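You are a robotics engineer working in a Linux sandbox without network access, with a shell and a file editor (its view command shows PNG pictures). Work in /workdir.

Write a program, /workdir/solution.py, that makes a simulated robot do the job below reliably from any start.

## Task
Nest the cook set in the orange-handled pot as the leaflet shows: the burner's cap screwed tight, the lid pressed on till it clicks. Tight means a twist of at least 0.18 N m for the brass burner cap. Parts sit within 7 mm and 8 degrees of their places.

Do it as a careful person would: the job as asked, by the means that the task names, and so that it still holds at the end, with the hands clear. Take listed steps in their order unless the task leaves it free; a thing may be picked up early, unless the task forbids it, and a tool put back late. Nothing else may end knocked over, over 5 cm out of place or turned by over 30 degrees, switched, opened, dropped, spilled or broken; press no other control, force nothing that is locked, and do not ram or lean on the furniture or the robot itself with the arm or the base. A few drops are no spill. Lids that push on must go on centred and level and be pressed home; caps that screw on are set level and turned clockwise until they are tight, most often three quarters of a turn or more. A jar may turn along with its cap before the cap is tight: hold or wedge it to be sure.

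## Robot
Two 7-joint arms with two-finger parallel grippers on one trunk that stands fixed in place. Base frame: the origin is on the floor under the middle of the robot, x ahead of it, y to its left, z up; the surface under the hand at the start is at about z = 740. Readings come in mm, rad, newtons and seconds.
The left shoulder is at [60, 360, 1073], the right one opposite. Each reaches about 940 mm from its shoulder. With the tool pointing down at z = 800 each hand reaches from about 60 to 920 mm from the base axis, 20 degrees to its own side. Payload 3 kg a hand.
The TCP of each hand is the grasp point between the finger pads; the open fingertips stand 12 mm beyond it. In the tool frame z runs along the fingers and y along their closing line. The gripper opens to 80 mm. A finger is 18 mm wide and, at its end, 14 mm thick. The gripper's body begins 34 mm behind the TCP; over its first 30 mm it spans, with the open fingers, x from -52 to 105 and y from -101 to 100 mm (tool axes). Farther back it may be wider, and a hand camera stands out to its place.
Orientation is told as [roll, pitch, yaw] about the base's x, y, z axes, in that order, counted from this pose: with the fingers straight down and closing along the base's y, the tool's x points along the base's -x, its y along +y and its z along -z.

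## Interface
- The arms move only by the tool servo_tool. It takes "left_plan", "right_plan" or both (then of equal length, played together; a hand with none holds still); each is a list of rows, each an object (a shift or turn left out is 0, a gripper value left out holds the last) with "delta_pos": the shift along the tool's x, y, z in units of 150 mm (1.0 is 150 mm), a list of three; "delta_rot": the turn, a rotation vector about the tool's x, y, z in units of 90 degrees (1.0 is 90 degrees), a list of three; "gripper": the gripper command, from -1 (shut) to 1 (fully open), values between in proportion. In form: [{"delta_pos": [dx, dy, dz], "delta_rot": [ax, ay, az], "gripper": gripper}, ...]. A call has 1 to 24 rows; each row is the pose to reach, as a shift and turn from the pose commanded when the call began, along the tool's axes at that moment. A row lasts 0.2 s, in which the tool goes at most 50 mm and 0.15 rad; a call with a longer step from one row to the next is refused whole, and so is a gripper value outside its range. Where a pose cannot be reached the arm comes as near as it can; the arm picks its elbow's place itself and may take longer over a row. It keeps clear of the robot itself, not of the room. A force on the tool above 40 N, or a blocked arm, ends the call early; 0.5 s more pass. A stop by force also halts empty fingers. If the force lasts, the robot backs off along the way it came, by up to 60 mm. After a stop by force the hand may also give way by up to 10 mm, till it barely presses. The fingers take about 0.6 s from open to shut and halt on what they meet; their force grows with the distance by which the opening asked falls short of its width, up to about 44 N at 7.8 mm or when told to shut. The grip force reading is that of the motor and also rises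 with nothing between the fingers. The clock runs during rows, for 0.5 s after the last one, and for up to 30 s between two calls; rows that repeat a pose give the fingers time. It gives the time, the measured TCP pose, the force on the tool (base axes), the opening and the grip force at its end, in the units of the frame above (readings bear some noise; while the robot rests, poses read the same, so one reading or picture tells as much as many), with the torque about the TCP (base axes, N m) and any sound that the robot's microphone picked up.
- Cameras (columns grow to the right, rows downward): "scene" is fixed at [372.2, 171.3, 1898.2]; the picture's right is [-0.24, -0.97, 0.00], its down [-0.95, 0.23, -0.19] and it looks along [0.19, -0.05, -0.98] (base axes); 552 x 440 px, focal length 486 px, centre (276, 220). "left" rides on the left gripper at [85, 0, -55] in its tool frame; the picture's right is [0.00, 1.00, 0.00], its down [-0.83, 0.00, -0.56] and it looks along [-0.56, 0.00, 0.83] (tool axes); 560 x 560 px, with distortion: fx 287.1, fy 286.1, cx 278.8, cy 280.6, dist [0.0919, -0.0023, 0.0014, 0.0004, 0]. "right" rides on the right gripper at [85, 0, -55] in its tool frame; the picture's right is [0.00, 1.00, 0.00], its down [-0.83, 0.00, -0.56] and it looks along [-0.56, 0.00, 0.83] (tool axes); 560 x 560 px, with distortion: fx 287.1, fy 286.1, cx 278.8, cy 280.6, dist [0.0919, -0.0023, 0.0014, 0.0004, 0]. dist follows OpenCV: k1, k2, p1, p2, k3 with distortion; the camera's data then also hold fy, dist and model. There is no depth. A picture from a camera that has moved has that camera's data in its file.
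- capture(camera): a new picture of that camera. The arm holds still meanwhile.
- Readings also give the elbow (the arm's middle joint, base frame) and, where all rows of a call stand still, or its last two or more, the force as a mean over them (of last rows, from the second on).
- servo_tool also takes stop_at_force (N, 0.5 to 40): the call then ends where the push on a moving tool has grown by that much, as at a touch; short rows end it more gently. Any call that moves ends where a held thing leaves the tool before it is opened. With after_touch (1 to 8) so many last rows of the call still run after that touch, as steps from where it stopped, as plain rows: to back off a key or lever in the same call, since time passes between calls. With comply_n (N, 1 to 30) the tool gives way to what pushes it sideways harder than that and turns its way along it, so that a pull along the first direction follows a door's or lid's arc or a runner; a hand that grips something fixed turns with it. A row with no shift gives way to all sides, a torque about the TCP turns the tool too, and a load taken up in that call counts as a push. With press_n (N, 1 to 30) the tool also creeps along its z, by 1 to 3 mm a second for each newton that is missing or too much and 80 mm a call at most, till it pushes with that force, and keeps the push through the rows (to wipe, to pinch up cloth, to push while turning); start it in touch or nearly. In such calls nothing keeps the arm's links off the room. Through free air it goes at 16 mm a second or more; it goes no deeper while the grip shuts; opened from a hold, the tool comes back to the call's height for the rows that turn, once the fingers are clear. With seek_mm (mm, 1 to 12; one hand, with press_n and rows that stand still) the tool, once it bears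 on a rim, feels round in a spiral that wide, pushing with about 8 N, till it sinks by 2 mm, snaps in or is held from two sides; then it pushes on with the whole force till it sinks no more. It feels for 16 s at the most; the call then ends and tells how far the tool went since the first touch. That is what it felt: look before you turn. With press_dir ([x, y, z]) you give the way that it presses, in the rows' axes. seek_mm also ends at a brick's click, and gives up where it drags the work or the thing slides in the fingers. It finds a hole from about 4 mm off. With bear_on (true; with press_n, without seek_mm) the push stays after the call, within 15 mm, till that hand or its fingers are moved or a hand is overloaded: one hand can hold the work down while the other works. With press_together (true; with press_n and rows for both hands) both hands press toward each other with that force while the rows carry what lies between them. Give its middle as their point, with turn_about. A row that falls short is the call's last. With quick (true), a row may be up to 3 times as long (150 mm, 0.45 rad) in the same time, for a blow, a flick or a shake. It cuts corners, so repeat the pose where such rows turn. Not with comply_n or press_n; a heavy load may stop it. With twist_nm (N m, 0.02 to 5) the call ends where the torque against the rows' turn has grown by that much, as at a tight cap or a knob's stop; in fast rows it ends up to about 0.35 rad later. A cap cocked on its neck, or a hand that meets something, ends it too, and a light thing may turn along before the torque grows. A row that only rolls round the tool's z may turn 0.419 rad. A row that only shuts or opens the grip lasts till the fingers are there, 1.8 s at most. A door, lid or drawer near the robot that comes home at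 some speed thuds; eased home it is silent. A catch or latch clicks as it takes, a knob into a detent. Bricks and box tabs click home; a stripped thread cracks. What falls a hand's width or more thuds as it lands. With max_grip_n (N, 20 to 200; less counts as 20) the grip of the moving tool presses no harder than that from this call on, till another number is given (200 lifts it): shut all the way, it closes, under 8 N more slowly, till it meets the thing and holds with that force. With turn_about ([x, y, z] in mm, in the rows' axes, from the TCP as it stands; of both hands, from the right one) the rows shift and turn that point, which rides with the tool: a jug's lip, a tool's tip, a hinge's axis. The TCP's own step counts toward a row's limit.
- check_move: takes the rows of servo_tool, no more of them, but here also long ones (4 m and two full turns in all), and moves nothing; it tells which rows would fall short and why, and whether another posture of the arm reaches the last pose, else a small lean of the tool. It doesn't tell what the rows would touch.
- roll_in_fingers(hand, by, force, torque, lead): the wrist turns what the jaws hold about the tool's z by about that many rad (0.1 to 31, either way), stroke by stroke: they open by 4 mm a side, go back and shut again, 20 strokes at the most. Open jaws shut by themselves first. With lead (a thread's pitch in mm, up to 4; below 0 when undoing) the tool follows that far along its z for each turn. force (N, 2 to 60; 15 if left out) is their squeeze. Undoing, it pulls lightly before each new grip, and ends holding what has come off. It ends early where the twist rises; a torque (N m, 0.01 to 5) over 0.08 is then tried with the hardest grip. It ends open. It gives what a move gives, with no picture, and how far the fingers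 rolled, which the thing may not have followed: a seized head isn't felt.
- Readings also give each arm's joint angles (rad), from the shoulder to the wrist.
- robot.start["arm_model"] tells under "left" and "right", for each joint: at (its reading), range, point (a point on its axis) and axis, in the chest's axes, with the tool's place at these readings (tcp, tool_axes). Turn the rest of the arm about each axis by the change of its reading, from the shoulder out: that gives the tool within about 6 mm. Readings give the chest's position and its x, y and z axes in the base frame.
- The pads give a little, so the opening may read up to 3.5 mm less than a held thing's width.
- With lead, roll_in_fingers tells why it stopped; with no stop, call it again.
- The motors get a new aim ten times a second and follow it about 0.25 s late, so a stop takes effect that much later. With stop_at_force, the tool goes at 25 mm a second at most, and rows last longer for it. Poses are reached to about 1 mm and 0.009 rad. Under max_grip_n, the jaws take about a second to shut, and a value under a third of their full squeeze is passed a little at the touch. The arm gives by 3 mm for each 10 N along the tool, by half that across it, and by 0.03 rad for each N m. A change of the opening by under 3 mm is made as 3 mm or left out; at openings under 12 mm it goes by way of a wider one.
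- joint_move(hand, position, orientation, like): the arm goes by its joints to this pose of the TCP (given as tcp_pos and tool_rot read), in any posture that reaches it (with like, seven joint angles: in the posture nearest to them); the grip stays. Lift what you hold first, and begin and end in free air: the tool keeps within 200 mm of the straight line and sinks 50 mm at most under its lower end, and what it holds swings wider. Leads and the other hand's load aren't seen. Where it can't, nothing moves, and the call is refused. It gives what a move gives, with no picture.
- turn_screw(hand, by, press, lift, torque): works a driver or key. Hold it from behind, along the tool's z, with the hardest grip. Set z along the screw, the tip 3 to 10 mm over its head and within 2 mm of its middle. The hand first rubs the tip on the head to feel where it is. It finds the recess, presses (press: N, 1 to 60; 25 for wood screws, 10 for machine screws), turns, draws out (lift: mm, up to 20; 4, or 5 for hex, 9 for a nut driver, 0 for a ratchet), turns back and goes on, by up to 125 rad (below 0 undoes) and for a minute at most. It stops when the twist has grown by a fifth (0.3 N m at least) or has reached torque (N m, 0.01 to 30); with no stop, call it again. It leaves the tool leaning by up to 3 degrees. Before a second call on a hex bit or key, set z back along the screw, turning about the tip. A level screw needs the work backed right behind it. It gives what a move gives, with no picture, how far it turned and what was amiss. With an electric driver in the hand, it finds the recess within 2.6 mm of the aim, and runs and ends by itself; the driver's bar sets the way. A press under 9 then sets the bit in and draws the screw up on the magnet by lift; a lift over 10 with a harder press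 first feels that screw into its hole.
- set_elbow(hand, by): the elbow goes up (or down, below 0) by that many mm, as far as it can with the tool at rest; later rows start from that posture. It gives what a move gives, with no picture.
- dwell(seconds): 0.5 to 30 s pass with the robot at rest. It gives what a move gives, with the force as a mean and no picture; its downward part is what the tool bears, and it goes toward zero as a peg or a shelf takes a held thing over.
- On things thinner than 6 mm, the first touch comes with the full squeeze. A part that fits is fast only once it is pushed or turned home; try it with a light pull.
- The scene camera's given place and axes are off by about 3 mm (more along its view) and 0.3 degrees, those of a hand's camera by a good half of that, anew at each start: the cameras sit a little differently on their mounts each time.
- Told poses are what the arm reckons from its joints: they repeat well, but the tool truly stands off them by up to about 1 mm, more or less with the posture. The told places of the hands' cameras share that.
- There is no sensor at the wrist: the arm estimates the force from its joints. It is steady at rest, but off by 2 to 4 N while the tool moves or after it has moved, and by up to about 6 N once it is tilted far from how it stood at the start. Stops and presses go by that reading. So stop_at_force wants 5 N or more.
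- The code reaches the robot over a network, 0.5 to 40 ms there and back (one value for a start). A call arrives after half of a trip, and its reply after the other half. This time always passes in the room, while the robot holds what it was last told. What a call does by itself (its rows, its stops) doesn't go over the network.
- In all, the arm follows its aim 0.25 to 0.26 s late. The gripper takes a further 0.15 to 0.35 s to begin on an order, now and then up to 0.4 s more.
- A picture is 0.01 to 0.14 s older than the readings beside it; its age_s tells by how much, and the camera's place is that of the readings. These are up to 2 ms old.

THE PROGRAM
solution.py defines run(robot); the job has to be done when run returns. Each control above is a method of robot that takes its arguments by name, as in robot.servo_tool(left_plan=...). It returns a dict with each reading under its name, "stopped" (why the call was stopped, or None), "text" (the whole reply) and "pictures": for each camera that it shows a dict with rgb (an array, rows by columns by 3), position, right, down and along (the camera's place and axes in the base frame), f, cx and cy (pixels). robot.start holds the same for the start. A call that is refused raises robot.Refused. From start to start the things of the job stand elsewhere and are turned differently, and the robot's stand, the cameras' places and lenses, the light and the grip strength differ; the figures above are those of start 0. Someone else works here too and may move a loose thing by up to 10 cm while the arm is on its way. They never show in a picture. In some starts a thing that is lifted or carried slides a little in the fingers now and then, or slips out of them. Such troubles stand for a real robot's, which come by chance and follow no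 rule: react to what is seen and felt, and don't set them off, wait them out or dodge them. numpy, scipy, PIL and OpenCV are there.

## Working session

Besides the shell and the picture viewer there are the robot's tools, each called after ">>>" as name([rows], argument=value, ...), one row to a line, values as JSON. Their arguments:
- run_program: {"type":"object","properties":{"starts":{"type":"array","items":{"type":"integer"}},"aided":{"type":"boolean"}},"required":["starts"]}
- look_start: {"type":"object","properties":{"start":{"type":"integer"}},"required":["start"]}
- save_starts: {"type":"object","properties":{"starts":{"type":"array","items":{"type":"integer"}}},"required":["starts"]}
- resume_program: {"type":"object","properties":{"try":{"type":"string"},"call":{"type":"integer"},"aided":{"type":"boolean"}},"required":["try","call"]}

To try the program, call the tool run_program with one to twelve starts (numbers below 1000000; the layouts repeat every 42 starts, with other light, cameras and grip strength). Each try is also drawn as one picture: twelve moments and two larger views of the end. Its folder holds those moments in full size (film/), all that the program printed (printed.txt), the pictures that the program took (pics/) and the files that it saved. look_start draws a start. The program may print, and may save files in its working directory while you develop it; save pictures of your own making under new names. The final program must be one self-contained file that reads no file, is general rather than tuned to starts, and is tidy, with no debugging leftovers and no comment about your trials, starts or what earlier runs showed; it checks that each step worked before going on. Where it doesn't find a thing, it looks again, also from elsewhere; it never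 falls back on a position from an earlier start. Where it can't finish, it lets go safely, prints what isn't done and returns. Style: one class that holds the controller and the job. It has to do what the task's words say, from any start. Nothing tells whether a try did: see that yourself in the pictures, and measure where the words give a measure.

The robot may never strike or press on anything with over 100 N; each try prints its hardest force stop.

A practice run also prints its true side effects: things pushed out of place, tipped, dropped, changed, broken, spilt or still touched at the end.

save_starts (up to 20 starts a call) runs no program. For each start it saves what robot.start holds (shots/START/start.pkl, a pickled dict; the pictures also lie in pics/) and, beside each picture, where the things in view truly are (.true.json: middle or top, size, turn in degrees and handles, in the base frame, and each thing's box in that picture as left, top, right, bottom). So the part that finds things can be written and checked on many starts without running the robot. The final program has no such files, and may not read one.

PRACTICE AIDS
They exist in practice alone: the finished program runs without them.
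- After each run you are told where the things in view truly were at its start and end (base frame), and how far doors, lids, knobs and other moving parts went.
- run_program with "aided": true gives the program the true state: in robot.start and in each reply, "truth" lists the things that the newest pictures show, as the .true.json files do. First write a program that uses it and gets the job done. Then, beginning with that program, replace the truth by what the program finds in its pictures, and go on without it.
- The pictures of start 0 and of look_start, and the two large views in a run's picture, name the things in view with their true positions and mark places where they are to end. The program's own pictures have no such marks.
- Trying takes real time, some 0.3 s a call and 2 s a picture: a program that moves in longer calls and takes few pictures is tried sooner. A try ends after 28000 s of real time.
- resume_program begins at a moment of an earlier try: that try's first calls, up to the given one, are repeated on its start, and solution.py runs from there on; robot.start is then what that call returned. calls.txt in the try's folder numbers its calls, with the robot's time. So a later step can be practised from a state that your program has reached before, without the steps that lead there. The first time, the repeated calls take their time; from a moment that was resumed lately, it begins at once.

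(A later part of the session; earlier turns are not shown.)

View /workdir/runs/047_start167/film.png

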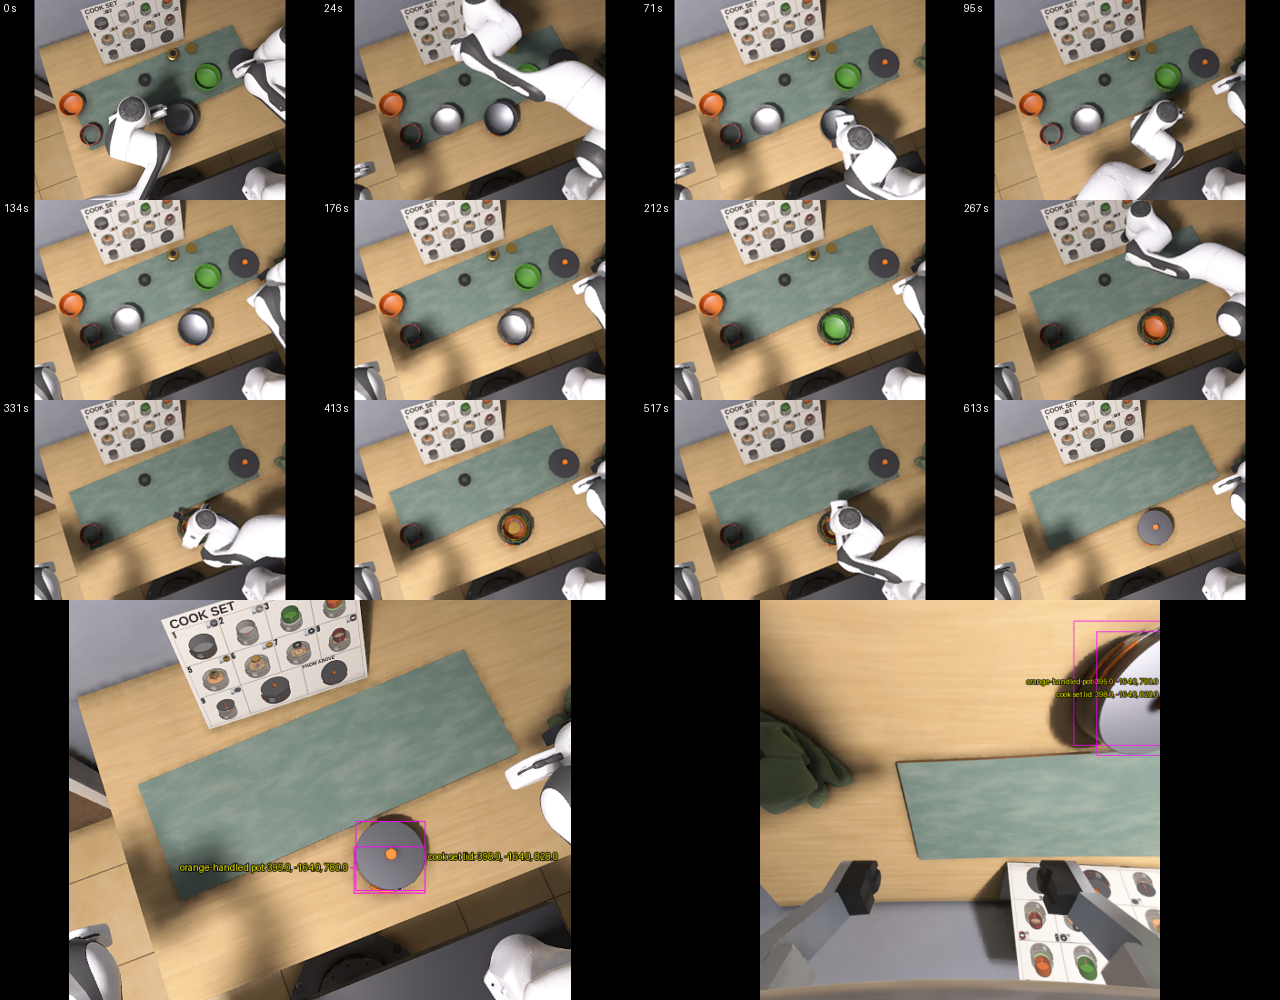

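```bash
cd /workdir; ls runs/047_start164/pics | wc -l; awk '{print $1,$2,$4}' runs/047_start164/calls.txt | grep -v servo_tool | grep -v capture
```

```text
190
286 557.1 joint_move
```

>>> run_program(starts=[168,169,170,171,172,173,174,175,176,177,178,179])

```text
start 168: the program ran to its end; ended at 791 s after 423 calls; force stops 0; side effects: none; picture: runs/048_start168/film.png
truly, at the start (base frame, mm): orange-handled pot middle [584.0, 68.0, 795.0], turned 16.0 degrees; bright inner pot middle [571.0, 255.0, 790.0], turned -96.0 degrees; green camp bowl middle [603.0, -139.0, 786.0], turned -173.0 degrees; orange camp bowl middle [864.0, 388.0, 779.0], turned 22.0 degrees; brass spirit burner middle [830.0, -13.0, 774.0], turned -143.0 degrees; black simmer ring middle [799.0, 186.0, 761.0], turned -89.0 degrees; red windshield middle [566.0, 422.0, 779.0], turned 63.0 degrees; brass burner cap middle [819.0, -132.0, 761.0], turned -154.0 degrees; cook set lid middle [777.0, -349.0, 769.0], turned 80.0 degrees; cook set board middle [705.0, 70.0, 747.0], turned -89.0 degrees
truly, at the end (base frame, mm): orange-handled pot middle [584.0, 69.0, 795.0], turned 16.0 degrees; bright inner pot middle [583.0, 71.0, 793.0], turned -111.0 degrees; green camp bowl middle [582.0, 71.0, 793.0], turned -162.0 degrees; orange camp bowl middle [584.0, 72.0, 793.0], turned -12.0 degrees; brass spirit burner middle [583.0, 71.0, 790.0], turned -100.0 degrees; black simmer ring middle [584.0, 71.0, 809.0], turned -92.0 degrees; red windshield middle [583.0, 72.0, 795.0], turned 31.0 degrees; brass burner cap middle [583.0, 71.0, 807.0], turned 78.0 degrees; cook set lid middle [583.0, 72.0, 843.0], turned 89.0 degrees; green hiking shorts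 middle [579.0, -642.0, 773.0], its own corners (two of the hem, then the upper outer ends) [[532.0, -632.0, 741.0], [537.0, -749.0, 741.0], [646.0, -764.0, 745.0], [672.0, -615.0, 743.0]], the middle of its top edge [601.0, -719.0, 741.0], 19% lying open
Trouble: the inner pot slipped out of the fingers
The set is nested, the cap tight and the lid home.

start 169: the program ran to its end; ended at 877 s after 459 calls; force stops 0; side effects: none; picture: runs/048_start169/film.png
truly, at the start (base frame, mm): orange-handled pot middle [622.0, 63.0, 795.0], turned -95.0 degrees; bright inner pot middle [569.0, 250.0, 790.0], turned 165.0 degrees; green camp bowl middle [606.0, -124.0, 786.0], turned 59.0 degrees; orange camp bowl middle [818.0, 385.0, 782.0], turned -114.0 degrees; brass spirit burner middle [813.0, 105.0, 774.0], turned -51.0 degrees; black simmer ring middle [806.0, 215.0, 761.0], turned 147.0 degrees; red windshield middle [555.0, 438.0, 777.0], turned 125.0 degrees; brass burner cap middle [815.0, -165.0, 761.0], turned -89.0 degrees; cook set lid middle [733.0, -381.0, 769.0], turned -53.0 degrees; cook set board middle [718.0, 49.0, 747.0], turned -89.0 degrees
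truly, at the end (base frame, mm): orange-handled pot middle [621.0, 63.0, 795.0], turned -96.0 degrees; bright inner pot middle [624.0, 63.0, 793.0], turned 150.0 degrees; green camp bowl middle [624.0, 64.0, 793.0], turned 63.0 degrees; orange camp bowl middle [624.0, 62.0, 793.0], turned -152.0 degrees; brass spirit burner middle [625.0, 61.0, 790.0], turned -114.0 degrees; black simmer ring middle [625.0, 61.0, 809.0], turned 134.0 degrees; red windshield middle [628.0, 63.0, 795.0], turned 97.0 degrees; brass burner cap middle [625.0, 61.0, 807.0], turned 106.0 degrees; cook set lid middle [625.0, 62.0, 843.0], turned -37.0 degrees; green hiking shorts middle [579.0, -642.0, 773.0], its own corners (two of the hem, then the upper outer ends) [[532.0, -632.0, 741.0], [537.0, -749.0, 741.0], [646.0, -764.0, 745.0], [672.0, -615.0, 743.0]], the middle of its top edge [601.0, -719.0, 741.0], 19% lying open
Trouble: the burner slipped out of the fingers
Trouble: the lid slipped out of the fingers
Trouble: the lid slipped out of the fingers
The set is nested, the cap tight and the lid home.

start 170: the program ran to its end; ended at 758 s after 391 calls; force stops 0; side effects: none; picture: runs/048_start170/film.png
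truly, at the start (base frame, mm): orange-handled pot middle [605.0, 95.0, 795.0], turned -171.0 degrees; bright inner pot middle [575.0, 281.0, 790.0], turned -17.0 degrees; green camp bowl middle [597.0, -87.0, 786.0], turned -91.0 degrees; orange camp bowl middle [738.0, 548.0, 779.0], turned 158.0 degrees; brass spirit burner middle [770.0, 29.0, 774.0], turned -25.0 degrees; black simmer ring middle [786.0, 295.0, 761.0], turned 139.0 degrees; red windshield middle [581.0, 514.0, 779.0], turned 27.0 degrees; brass burner cap middle [728.0, -104.0, 761.0], turned -76.0 degrees; cook set lid middle [714.0, -342.0, 769.0], turned 166.0 degrees; cook set board middle [660.0, 97.0, 747.0], turned -91.0 degrees
truly, at the end (base frame, mm): orange-handled pot middle [605.0, 97.0, 795.0], turned -172.0 degrees; bright inner pot middle [604.0, 93.0, 793.0], turned -30.0 degrees; green camp bowl middle [605.0, 94.0, 793.0], turned -92.0 degrees; orange camp bowl middle [605.0, 95.0, 793.0], turned 95.0 degrees; brass spirit burner middle [605.0, 94.0, 790.0], turned -8.0 degrees; black simmer ring middle [605.0, 94.0, 809.0], turned 131.0 degrees; red windshield middle [606.0, 92.0, 795.0], turned -12.0 degrees; brass burner cap middle [605.0, 94.0, 807.0], turned 149.0 degrees; cook set lid middle [605.0, 93.0, 843.0], turned -90.0 degrees; green hiking shorts middle [529.0, -592.0, 773.0], its own corners (two of the hem, then the upper outer ends) [[482.0, -582.0, 741.0], [487.0, -699.0, 741.0], [596.0, -714.0, 745.0], [622.0, -565.0, 743.0]], the middle of its top edge [551.0, -669.0, 741.0], 19% lying open
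Trouble: the orange bowl slipped out of the fingers
Trouble: the cap slipped out of the fingers
The set is nested, the cap tight and the lid home.

start 171: the program ran to its end; ended at 784 s after 410 calls; force stops 0; side effects: none; picture: runs/048_start171/film.png
truly, at the start (base frame, mm): orange-handled pot middle [735.0, 26.0, 795.0], turned -90.0 degrees; bright inner pot middle [639.0, 207.0, 790.0], turned -78.0 degrees; green camp bowl middle [700.0, -150.0, 786.0], turned -124.0 degrees; orange camp bowl middle [831.0, 440.0, 782.0], turned 26.0 degrees; brass spirit burner middle [840.0, 223.0, 774.0], turned 10.0 degrees; black simmer ring middle [883.0, 104.0, 761.0], turned -116.0 degrees; red windshield middle [625.0, 455.0, 774.0], turned 117.0 degrees; brass burner cap middle [872.0, -92.0, 761.0], turned 104.0 degrees; cook set lid middle [819.0, -378.0, 769.0], turned 95.0 degrees
truly, at the end (base frame, mm): orange-handled pot middle [692.0, 13.0, 795.0], turned -88.0 degrees; bright inner pot middle [694.0, 13.0, 793.0], turned -89.0 degrees; green camp bowl middle [694.0, 14.0, 793.0], turned -119.0 degrees; orange camp bowl middle [694.0, 14.0, 793.0], turned -13.0 degrees; brass spirit burner middle [694.0, 13.0, 790.0], turned 55.0 degrees; black simmer ring middle [694.0, 14.0, 809.0], turned 158.0 degrees; red windshield middle [693.0, 14.0, 795.0], turned 83.0 degrees; brass burner cap middle [694.0, 13.0, 807.0], turned 104.0 degrees; cook set lid middle [695.0, 14.0, 843.0], turned 109.0 degrees; green hiking shorts middle [629.0, -642.0, 773.0], its own corners (two of the hem, then the upper outer ends) [[582.0, -632.0, 741.0], [587.0, -749.0, 741.0], [696.0, -764.0, 745.0], [722.0, -615.0, 743.0]],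 the middle of its top edge [651.0, -719.0, 741.0], 19% lying open
The set is nested, the cap tight and the lid home.

start 172: the program ran to its end; ended at 688 s after 358 calls; force stops 0; side effects: none; picture: runs/048_start172/film.png
truly, at the start (base frame, mm): orange-handled pot middle [577.0, 47.0, 795.0], turned 116.0 degrees; bright inner pot middle [541.0, 244.0, 790.0], turned 174.0 degrees; green camp bowl middle [532.0, -277.0, 786.0], turned -3.0 degrees; orange camp bowl middle [714.0, 422.0, 782.0], turned -104.0 degrees; brass spirit burner middle [771.0, -88.0, 774.0], turned 157.0 degrees; black simmer ring middle [760.0, 40.0, 761.0], turned -97.0 degrees; red windshield middle [501.0, 402.0, 777.0], turned 110.0 degrees; brass burner cap middle [710.0, -187.0, 761.0], turned -46.0 degrees; cook set lid middle [728.0, -410.0, 769.0], turned 17.0 degrees; cook set board middle [658.0, 11.0, 747.0], turned -91.0 degrees; cook set leaflet middle [932.0, 104.0, 873.0], turned -91.0 degrees
truly, at the end (base frame, mm): orange-handled pot middle [578.0, 47.0, 795.0], turned 115.0 degrees; bright inner pot middle [573.0, 46.0, 793.0], turned 158.0 degrees; green camp bowl middle [572.0, 47.0, 793.0], turned -2.0 degrees; orange camp bowl middle [573.0, 46.0, 793.0], turned -148.0 degrees; brass spirit burner middle [572.0, 45.0, 790.0], turned -127.0 degrees; black simmer ring middle [572.0, 46.0, 809.0], turned -109.0 degrees; red windshield middle [574.0, 45.0, 795.0], turned 77.0 degrees; brass burner cap middle [572.0, 45.0, 807.0], turned -140.0 degrees; cook set lid middle [575.0, 46.0, 843.0], turned 20.0 degrees; green hiking shorts middle [529.0, -692.0, 773.0], its own corners (two of the hem, then the upper outer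 ends) [[482.0, -682.0, 741.0], [487.0, -799.0, 741.0], [596.0, -814.0, 745.0], [622.0, -665.0, 743.0]], the middle of its top edge [551.0, -769.0, 741.0], 19% lying open
Trouble: the green bowl slipped out of the fingers
The set is nested, the cap tight and the lid home.

start 173: the program ran to its end; ended at 599 s after 323 calls; force stops 0; side effects: none; picture: runs/048_start173/film.png
truly, at the start (base frame, mm): orange-handled pot middle [566.0, -9.0, 795.0], turned -122.0 degrees; bright inner pot middle [613.0, 180.0, 790.0], turned -90.0 degrees; green camp bowl middle [581.0, -211.0, 786.0], turned 89.0 degrees; orange camp bowl middle [735.0, 362.0, 782.0], turned 135.0 degrees; brass spirit burner middle [740.0, 91.0, 774.0], turned -28.0 degrees; black simmer ring middle [755.0, 201.0, 761.0], turned -100.0 degrees; red windshield middle [524.0, 351.0, 779.0], turned 21.0 degrees; brass burner cap middle [782.0, -227.0, 761.0], turned -11.0 degrees; cook set lid middle [674.0, -402.0, 769.0], turned -105.0 degrees; cook set board middle [668.0, -10.0, 747.0], turned -90.0 degrees
truly, at the end (base frame, mm): orange-handled pot middle [566.0, -9.0, 795.0], turned -122.0 degrees; bright inner pot middle [568.0, -10.0, 793.0], turned -107.0 degrees; green camp bowl middle [567.0, -10.0, 793.0], turned 100.0 degrees; orange camp bowl middle [568.0, -11.0, 793.0], turned 92.0 degrees; brass spirit burner middle [568.0, -12.0, 790.0], turned 4.0 degrees; black simmer ring middle [567.0, -12.0, 809.0], turned -102.0 degrees; red windshield middle [569.0, -10.0, 795.0], turned -10.0 degrees; brass burner cap middle [568.0, -12.0, 807.0], turned -143.0 degrees; cook set lid middle [568.0, -11.0, 843.0], turned -97.0 degrees; green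 hiking shorts middle [529.0, -693.0, 773.0], its own corners (two of the hem, then the upper outer ends) [[481.0, -683.0, 741.0], [487.0, -800.0, 741.0], [596.0, -814.0, 745.0], [622.0, -665.0, 743.0]], the middle of its top edge [550.0, -769.0, 741.0], 19% lying open
The set is nested, the cap tight and the lid home.

start 174: the program ran to its end; ended at 766 s after 412 calls; force stops 0; side effects: none; picture: runs/048_start174/film.png
truly, at the start (base frame, mm): orange-handled pot middle [568.0, -21.0, 795.0], turned 88.0 degrees; bright inner pot middle [601.0, 192.0, 790.0], turned -165.0 degrees; green camp bowl middle [581.0, -184.0, 786.0], turned 1.0 degrees; orange camp bowl middle [739.0, 444.0, 779.0], turned -51.0 degrees; brass spirit burner middle [830.0, -84.0, 774.0], turned -122.0 degrees; black simmer ring middle [810.0, 174.0, 761.0], turned -95.0 degrees; red windshield middle [574.0, 425.0, 773.0], turned 180.0 degrees; brass burner cap middle [843.0, 92.0, 761.0], turned -104.0 degrees; cook set lid middle [772.0, -253.0, 769.0], turned -102.0 degrees; cook set board middle [715.0, -10.0, 747.0], turned -89.0 degrees
truly, at the end (base frame, mm): orange-handled pot middle [600.0, -19.0, 795.0], turned 83.0 degrees; bright inner pot middle [596.0, -17.0, 793.0], turned 178.0 degrees; green camp bowl middle [597.0, -16.0, 793.0], turned 7.0 degrees; orange camp bowl middle [598.0, -18.0, 793.0], turned -109.0 degrees; brass spirit burner middle [599.0, -18.0, 790.0], turned -34.0 degrees; black simmer ring middle [598.0, -18.0, 809.0], turned -121.0 degrees; red windshield middle [598.0, -19.0, 795.0], turned 141.0 degrees; brass burner cap middle [599.0, -18.0, 807.0], turned 87.0 degrees; cook set lid middle [597.0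, -18.0, 843.0], turned -90.0 degrees; green hiking shorts middle [579.0, -693.0, 773.0], its own corners (two of the hem, then the upper outer ends) [[531.0, -683.0, 741.0], [537.0, -800.0, 741.0], [646.0, -814.0, 745.0], [672.0, -665.0, 743.0]], the middle of its top edge [600.0, -769.0, 741.0], 19% lying open
The set is nested, the cap tight and the lid home.

start 175: the program ran to its end; ended at 634 s after 342 calls; force stops 0; side effects: none; picture: runs/048_start175/film.png
truly, at the start (base frame, mm): orange-handled pot middle [579.0, 90.0, 795.0], turned -54.0 degrees; bright inner pot middle [607.0, 279.0, 790.0], turned -91.0 degrees; green camp bowl middle [546.0, -142.0, 786.0], turned -116.0 degrees; orange camp bowl middle [766.0, 379.0, 782.0], turned 94.0 degrees; brass spirit burner middle [744.0, 11.0, 774.0], turned 13.0 degrees; black simmer ring middle [762.0, 241.0, 761.0], turned -98.0 degrees; red windshield middle [716.0, 543.0, 775.0], turned -123.0 degrees; brass burner cap middle [736.0, -105.0, 761.0], turned -167.0 degrees; cook set lid middle [609.0, -341.0, 769.0], turned -7.0 degrees; cook set board middle [658.0, 88.0, 747.0], turned -91.0 degrees
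truly, at the end (base frame, mm): orange-handled pot middle [580.0, 91.0, 795.0], turned -54.0 degrees; bright inner pot middle [581.0, 92.0, 793.0], turned -107.0 degrees; green camp bowl middle [582.0, 93.0, 793.0], turned -110.0 degrees; orange camp bowl middle [581.0, 92.0, 793.0], turned 58.0 degrees; brass spirit burner middle [581.0, 92.0, 790.0], turned 27.0 degrees; black simmer ring middle [580.0, 93.0, 809.0], turned -103.0 degrees; red windshield middle [582.0, 93.0, 795.0], turned -168.0 degrees; brass burner cap middle [581.0, 92.0, 807.0], turned 41.0 degrees; cook set lid middle [582.0, 93.0, 843.0], turned -7.0 degrees; green hiking shorts middle [529.0, -592.0, 773.0], its own corners (two of the hem, then the upper outer ends) [[482.0, -582.0, 741.0], [487.0, -699.0, 741.0], [596.0, -714.0, 745.0], [622.0, -565.0, 743.0]], the middle of its top edge [551.0, -669.0, 741.0], 19% lying open
The set is nested, the cap tight and the lid home.

start 176: the program ran to its end; ended at 892 s after 510 calls; force stops 0; side effects: none; picture: runs/048_start176/film.png
truly, at the start (base frame, mm): orange-handled pot middle [528.0, -9.0, 795.0], turned 2.0 degrees; bright inner pot middle [612.0, 172.0, 790.0], turned -90.0 degrees; green camp bowl middle [505.0, -212.0, 783.0], turned -125.0 degrees; orange camp bowl middle [815.0, 340.0, 782.0], turned -172.0 degrees; brass spirit burner middle [745.0, -34.0, 774.0], turned -25.0 degrees; black simmer ring middle [781.0, 169.0, 761.0], turned -112.0 degrees; red windshield middle [534.0, 403.0, 775.0], turned -65.0 degrees; brass burner cap middle [657.0, -89.0, 761.0], turned -166.0 degrees; cook set lid middle [660.0, -404.0, 769.0], turned -4.0 degrees; cook set board middle [668.0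, -18.0, 747.0], turned -90.0 degrees
truly, at the end (base frame, mm): orange-handled pot middle [550.0, -2.0, 795.0], turned 0.0 degrees; bright inner pot middle [551.0, 1.0, 793.0], turned -87.0 degrees; green camp bowl middle [552.0, 1.0, 793.0], turned -123.0 degrees; orange camp bowl middle [552.0, 1.0, 793.0], turned 147.0 degrees; brass spirit burner middle [551.0, 1.0, 790.0], turned 26.0 degrees; black simmer ring middle [551.0, 0.0, 809.0], turned -120.0 degrees; red windshield middle [551.0, 1.0, 795.0], turned -112.0 degrees; brass burner cap middle [551.0, 1.0, 807.0], turned 60.0 degrees; cook set lid middle [550.0, 1.0, 843.0], turned 6.0 degrees; green hiking shorts middle [529.0, -692.0, 773.0], its own corners (two of the hem, then the upper outer ends) [[482.0, -682.0, 741.0], [487.0, -799.0, 741.0], [596.0, -814.0, 745.0], [622.0, -665.0, 743.0]], the middle of its top edge [551.0, -769.0, 741.0], 19% lying open
The set is nested, the cap tight and the lid home.

start 177: the program ran to its end; ended at 692 s after 366 calls; force stops 0; side effects: none; picture: runs/048_start177/film.png
truly, at the start (base frame, mm): orange-handled pot middle [626.0, 23.0, 795.0], turned 92.0 degrees; bright inner pot middle [597.0, 228.0, 790.0], turned 74.0 degrees; green camp bowl middle [620.0, -163.0, 786.0], turned 39.0 degrees; orange camp bowl middle [810.0, 342.0, 782.0], turned -144.0 degrees; brass spirit burner middle [767.0, -84.0, 774.0], turned 4.0 degrees; black simmer ring middle [770.0, 36.0, 761.0], turned -152.0 degrees; red windshield middle [563.0, 390.0, 779.0], turned -57.0 degrees; brass burner cap middle [825.0, -169.0, 761.0], turned -166.0 degrees; cook set lid middle [776.0, -350.0, 769.0], turned -70.0 degrees; cook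 set board middle [707.0, 25.0, 747.0], turned -87.0 degrees
truly, at the end (base frame, mm): orange-handled pot middle [627.0, 23.0, 795.0], turned 91.0 degrees; bright inner pot middle [622.0, 23.0, 793.0], turned 57.0 degrees; green camp bowl middle [622.0, 24.0, 793.0], turned 46.0 degrees; orange camp bowl middle [623.0, 22.0, 793.0], turned 179.0 degrees; brass spirit burner middle [623.0, 22.0, 790.0], turned 42.0 degrees; black simmer ring middle [623.0, 23.0, 809.0], turned -136.0 degrees; red windshield middle [626.0, 22.0, 795.0], turned -82.0 degrees; brass burner cap middle [623.0, 22.0, 807.0], turned 99.0 degrees; cook set lid middle [623.0, 23.0, 843.0], turned -67.0 degrees; green hiking shorts middle [579.0, -692.0, 773.0], its own corners (two of the hem, then the upper outer ends) [[532.0, -682.0, 741.0], [537.0, -799.0, 741.0], [646.0, -814.0, 745.0], [672.0, -665.0, 743.0]], the middle of its top edge [601.0, -769.0, 741.0], 19% lying open
Trouble: the windshield slipped out of the fingers
The set is nested, the cap tight and the lid home.

start 178: the program ran to its end; ended at 806 s after 421 calls; force stops 0; side effects: none; picture: runs/048_start178/film.png
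truly, at the start (base frame, mm): orange-handled pot middle [579.0, 10.0, 791.0], turned 160.0 degrees; bright inner pot middle [658.0, 203.0, 790.0], turned 101.0 degrees; green camp bowl middle [712.0, -183.0, 786.0], turned -175.0 degrees; orange camp bowl middle [916.0, 345.0, 782.0], turned -173.0 degrees; brass spirit burner middle [747.0, -2.0, 774.0], turned 47.0 degrees; black simmer ring middle [844.0, 150.0, 761.0], turned -150.0 degrees; red windshield middle [618.0, 427.0, 774.0], turned 25.0 degrees; brass burner cap middle [846.0, 2.0, 761.0], turned 5.0 degrees; cook set lid middle [701.0, -382.0, 769.0], turned 10.0 degrees; cook set board middle [757.0, 12.0, 747.0], turned -92.0 degrees
truly, at the end (base frame, mm): orange-handled pot middle [514.0, 12.0, 780.0], turned 172.0 degrees; bright inner pot middle [512.0, 9.0, 778.0], turned 83.0 degrees; green camp bowl middle [512.0, 10.0, 778.0], turned -163.0 degrees; orange camp bowl middle [514.0, 9.0, 778.0], turned 152.0 degrees; brass spirit burner middle [513.0, 8.0, 775.0], turned 72.0 degrees; black simmer ring middle [513.0, 8.0, 794.0], turned -165.0 degrees; red windshield middle [513.0, 10.0, 780.0], turned -45.0 degrees; brass burner cap middle [513.0, 8.0, 792.0], turned -66.0 degrees; cook set lid middle [513.0, 9.0, 828.0], turned 21.0 degrees
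Trouble: the windshield slipped out of the fingers
The set is nested, the cap tight and the lid home.

start 179: the program ran to its end; ended at 661 s after 368 calls; force stops 0; side effects: none; picture: runs/048_start179/film.png
truly, at the start (base frame, mm): orange-handled pot middle [612.0, 84.0, 795.0], turned 2.0 degrees; bright inner pot middle [664.0, 253.0, 790.0], turned -92.0 degrees; green camp bowl middle [588.0, -108.0, 786.0], turned 22.0 degrees; orange camp bowl middle [789.0, 448.0, 782.0], turned 45.0 degrees; brass spirit burner middle [836.0, -14.0, 774.0], turned 99.0 degrees; black simmer ring middle [790.0, 238.0, 761.0], turned -62.0 degrees; red windshield middle [562.0, 443.0, 777.0], turned 85.0 degrees; brass burner cap middle [774.0, -160.0, 761.0], turned 56.0 degrees; cook set lid middle [770.0, -327.0, 769.0], turned -147.0 degrees; cook set board middle [713.0, 61.0, 747.0], turned -92.0 degrees
truly, at the end (base frame, mm): orange-handled pot middle [612.0, 84.0, 795.0], turned 2.0 degrees; bright inner pot middle [612.0, 87.0, 793.0], turned -106.0 degrees; green camp bowl middle [613.0, 88.0, 793.0], turned 27.0 degrees; orange camp bowl middle [613.0, 87.0, 793.0], turned 4.0 degrees; brass spirit burner middle [613.0, 86.0, 790.0], turned 156.0 degrees; black simmer ring middle [613.0, 86.0, 809.0], turned -75.0 degrees; red windshield middle [614.0, 87.0, 795.0], turned 52.0 degrees; brass burner cap middle [613.0, 86.0, 807.0], turned -71.0 degrees; cook set lid middle [612.0, 87.0, 843.0], turned -141.0 degrees; green hiking shorts middle [579.0, -642.0, 773.0], its own corners (two of the hem, then the upper outer ends) [[532.0, -632.0, 741.0], [537.0, -749.0, 741.0], [646.0, -764.0, 745.0], [672.0, -615.0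, 743.0]], the middle of its top edge [601.0, -719.0, 741.0], 19% lying open
The set is nested, the cap tight and the lid home.
```

```bash
cd /workdir; python3 - <<'E'
import glob,cv2,numpy as np
ims=[]
for s in range(138,180):
    d=sorted(glob.glob('runs/04[1578]_start%d'%s))[-1]
    im=cv2.imread(sorted(glob.glob(d+'/film/11_*.png'))[0]); h,w=im.shape[:2]
    im=cv2.resize(im,(552,440))
    hsv=cv2.cvtColor(im,cv2.COLOR_BGR2HSV); g=cv2.cvtColor(im,cv2.COLOR_BGR2GRAY).astype(np.float32)
    e=cv2.blur(np.abs(cv2.Laplacian(g,cv2.CV_32F)),(150,90)); e[200:]=0; y,x=np.unravel_index(e.argmax(),e.shape)
    x=np.clip(x-125,0,302); y=np.clip(y-80,0,280); ims.append(im[y:y+160,x:x+250])
cv2.imwrite('v/a.png',np.vstack([np.hstack(ims[i:i+7]) for i in range(0,42,7)]))
E
```

```text
(no output)
```

View /workdir/v/a.png

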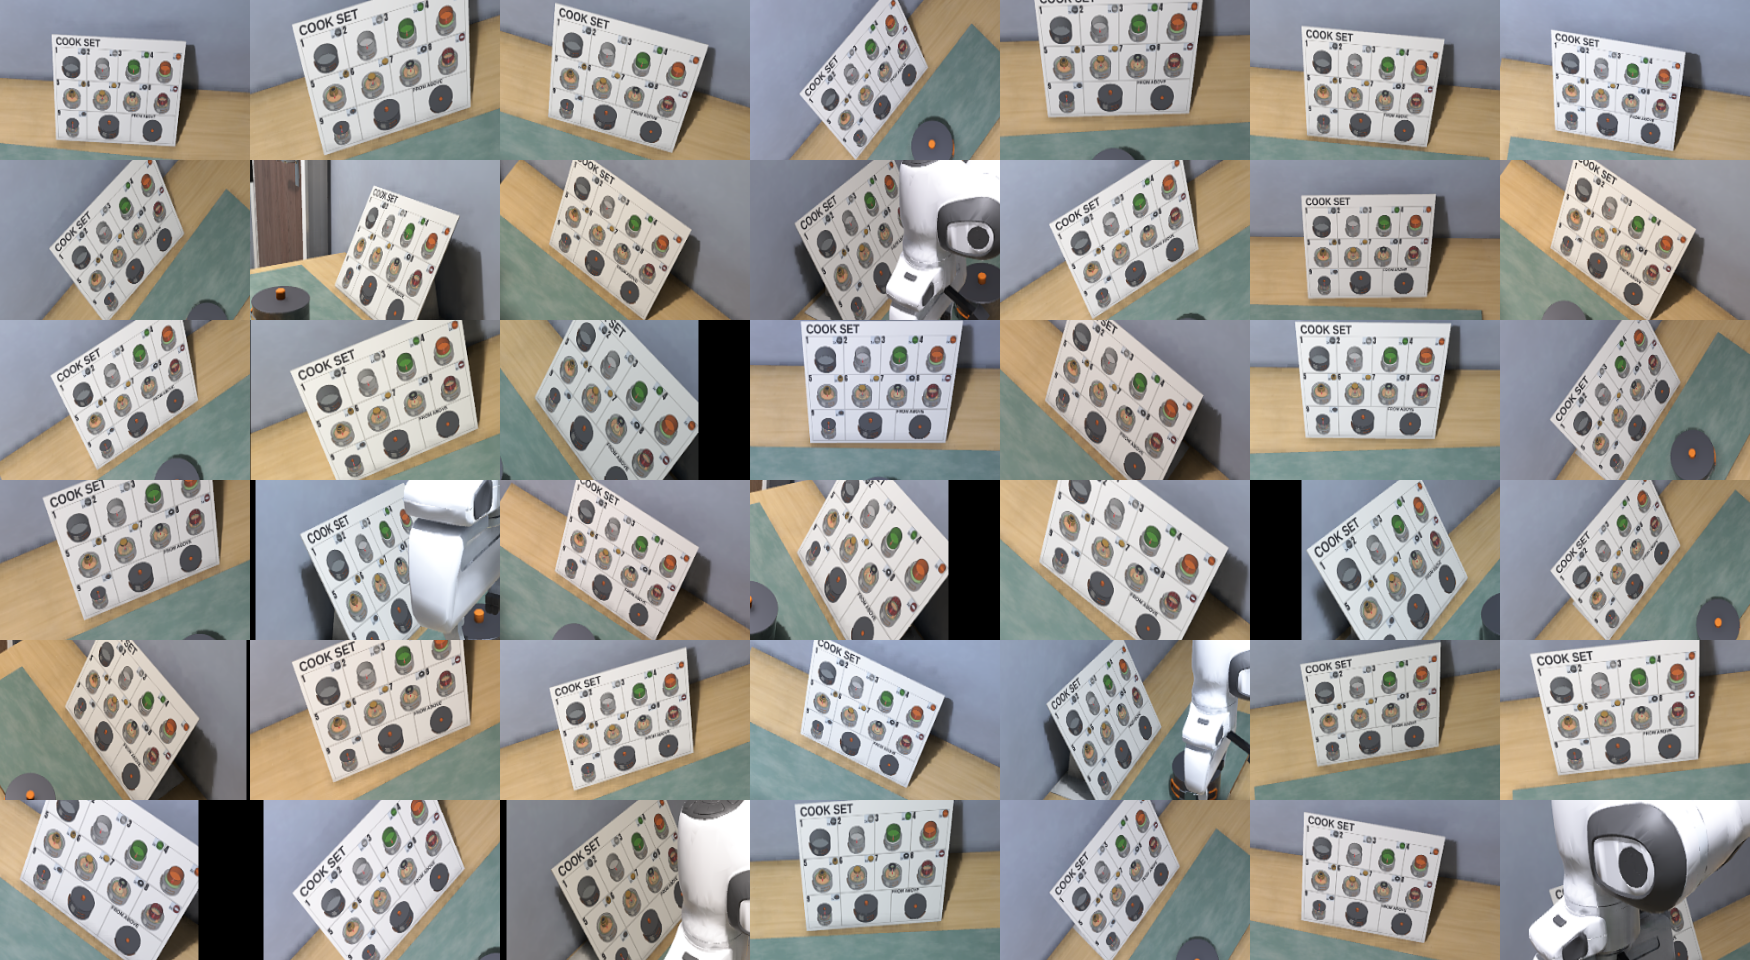

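```bash
cd /workdir; cmp solution.py dev/final_b.py && echo same; wc -l solution.py; python3 -m py_compile solution.py && echo ok; grep -n -i -E "open\(|imwrite|truth|start [0-9]|debug|pickle|json" solution.py | head
```

```text
same
1405 solution.py
ok
```

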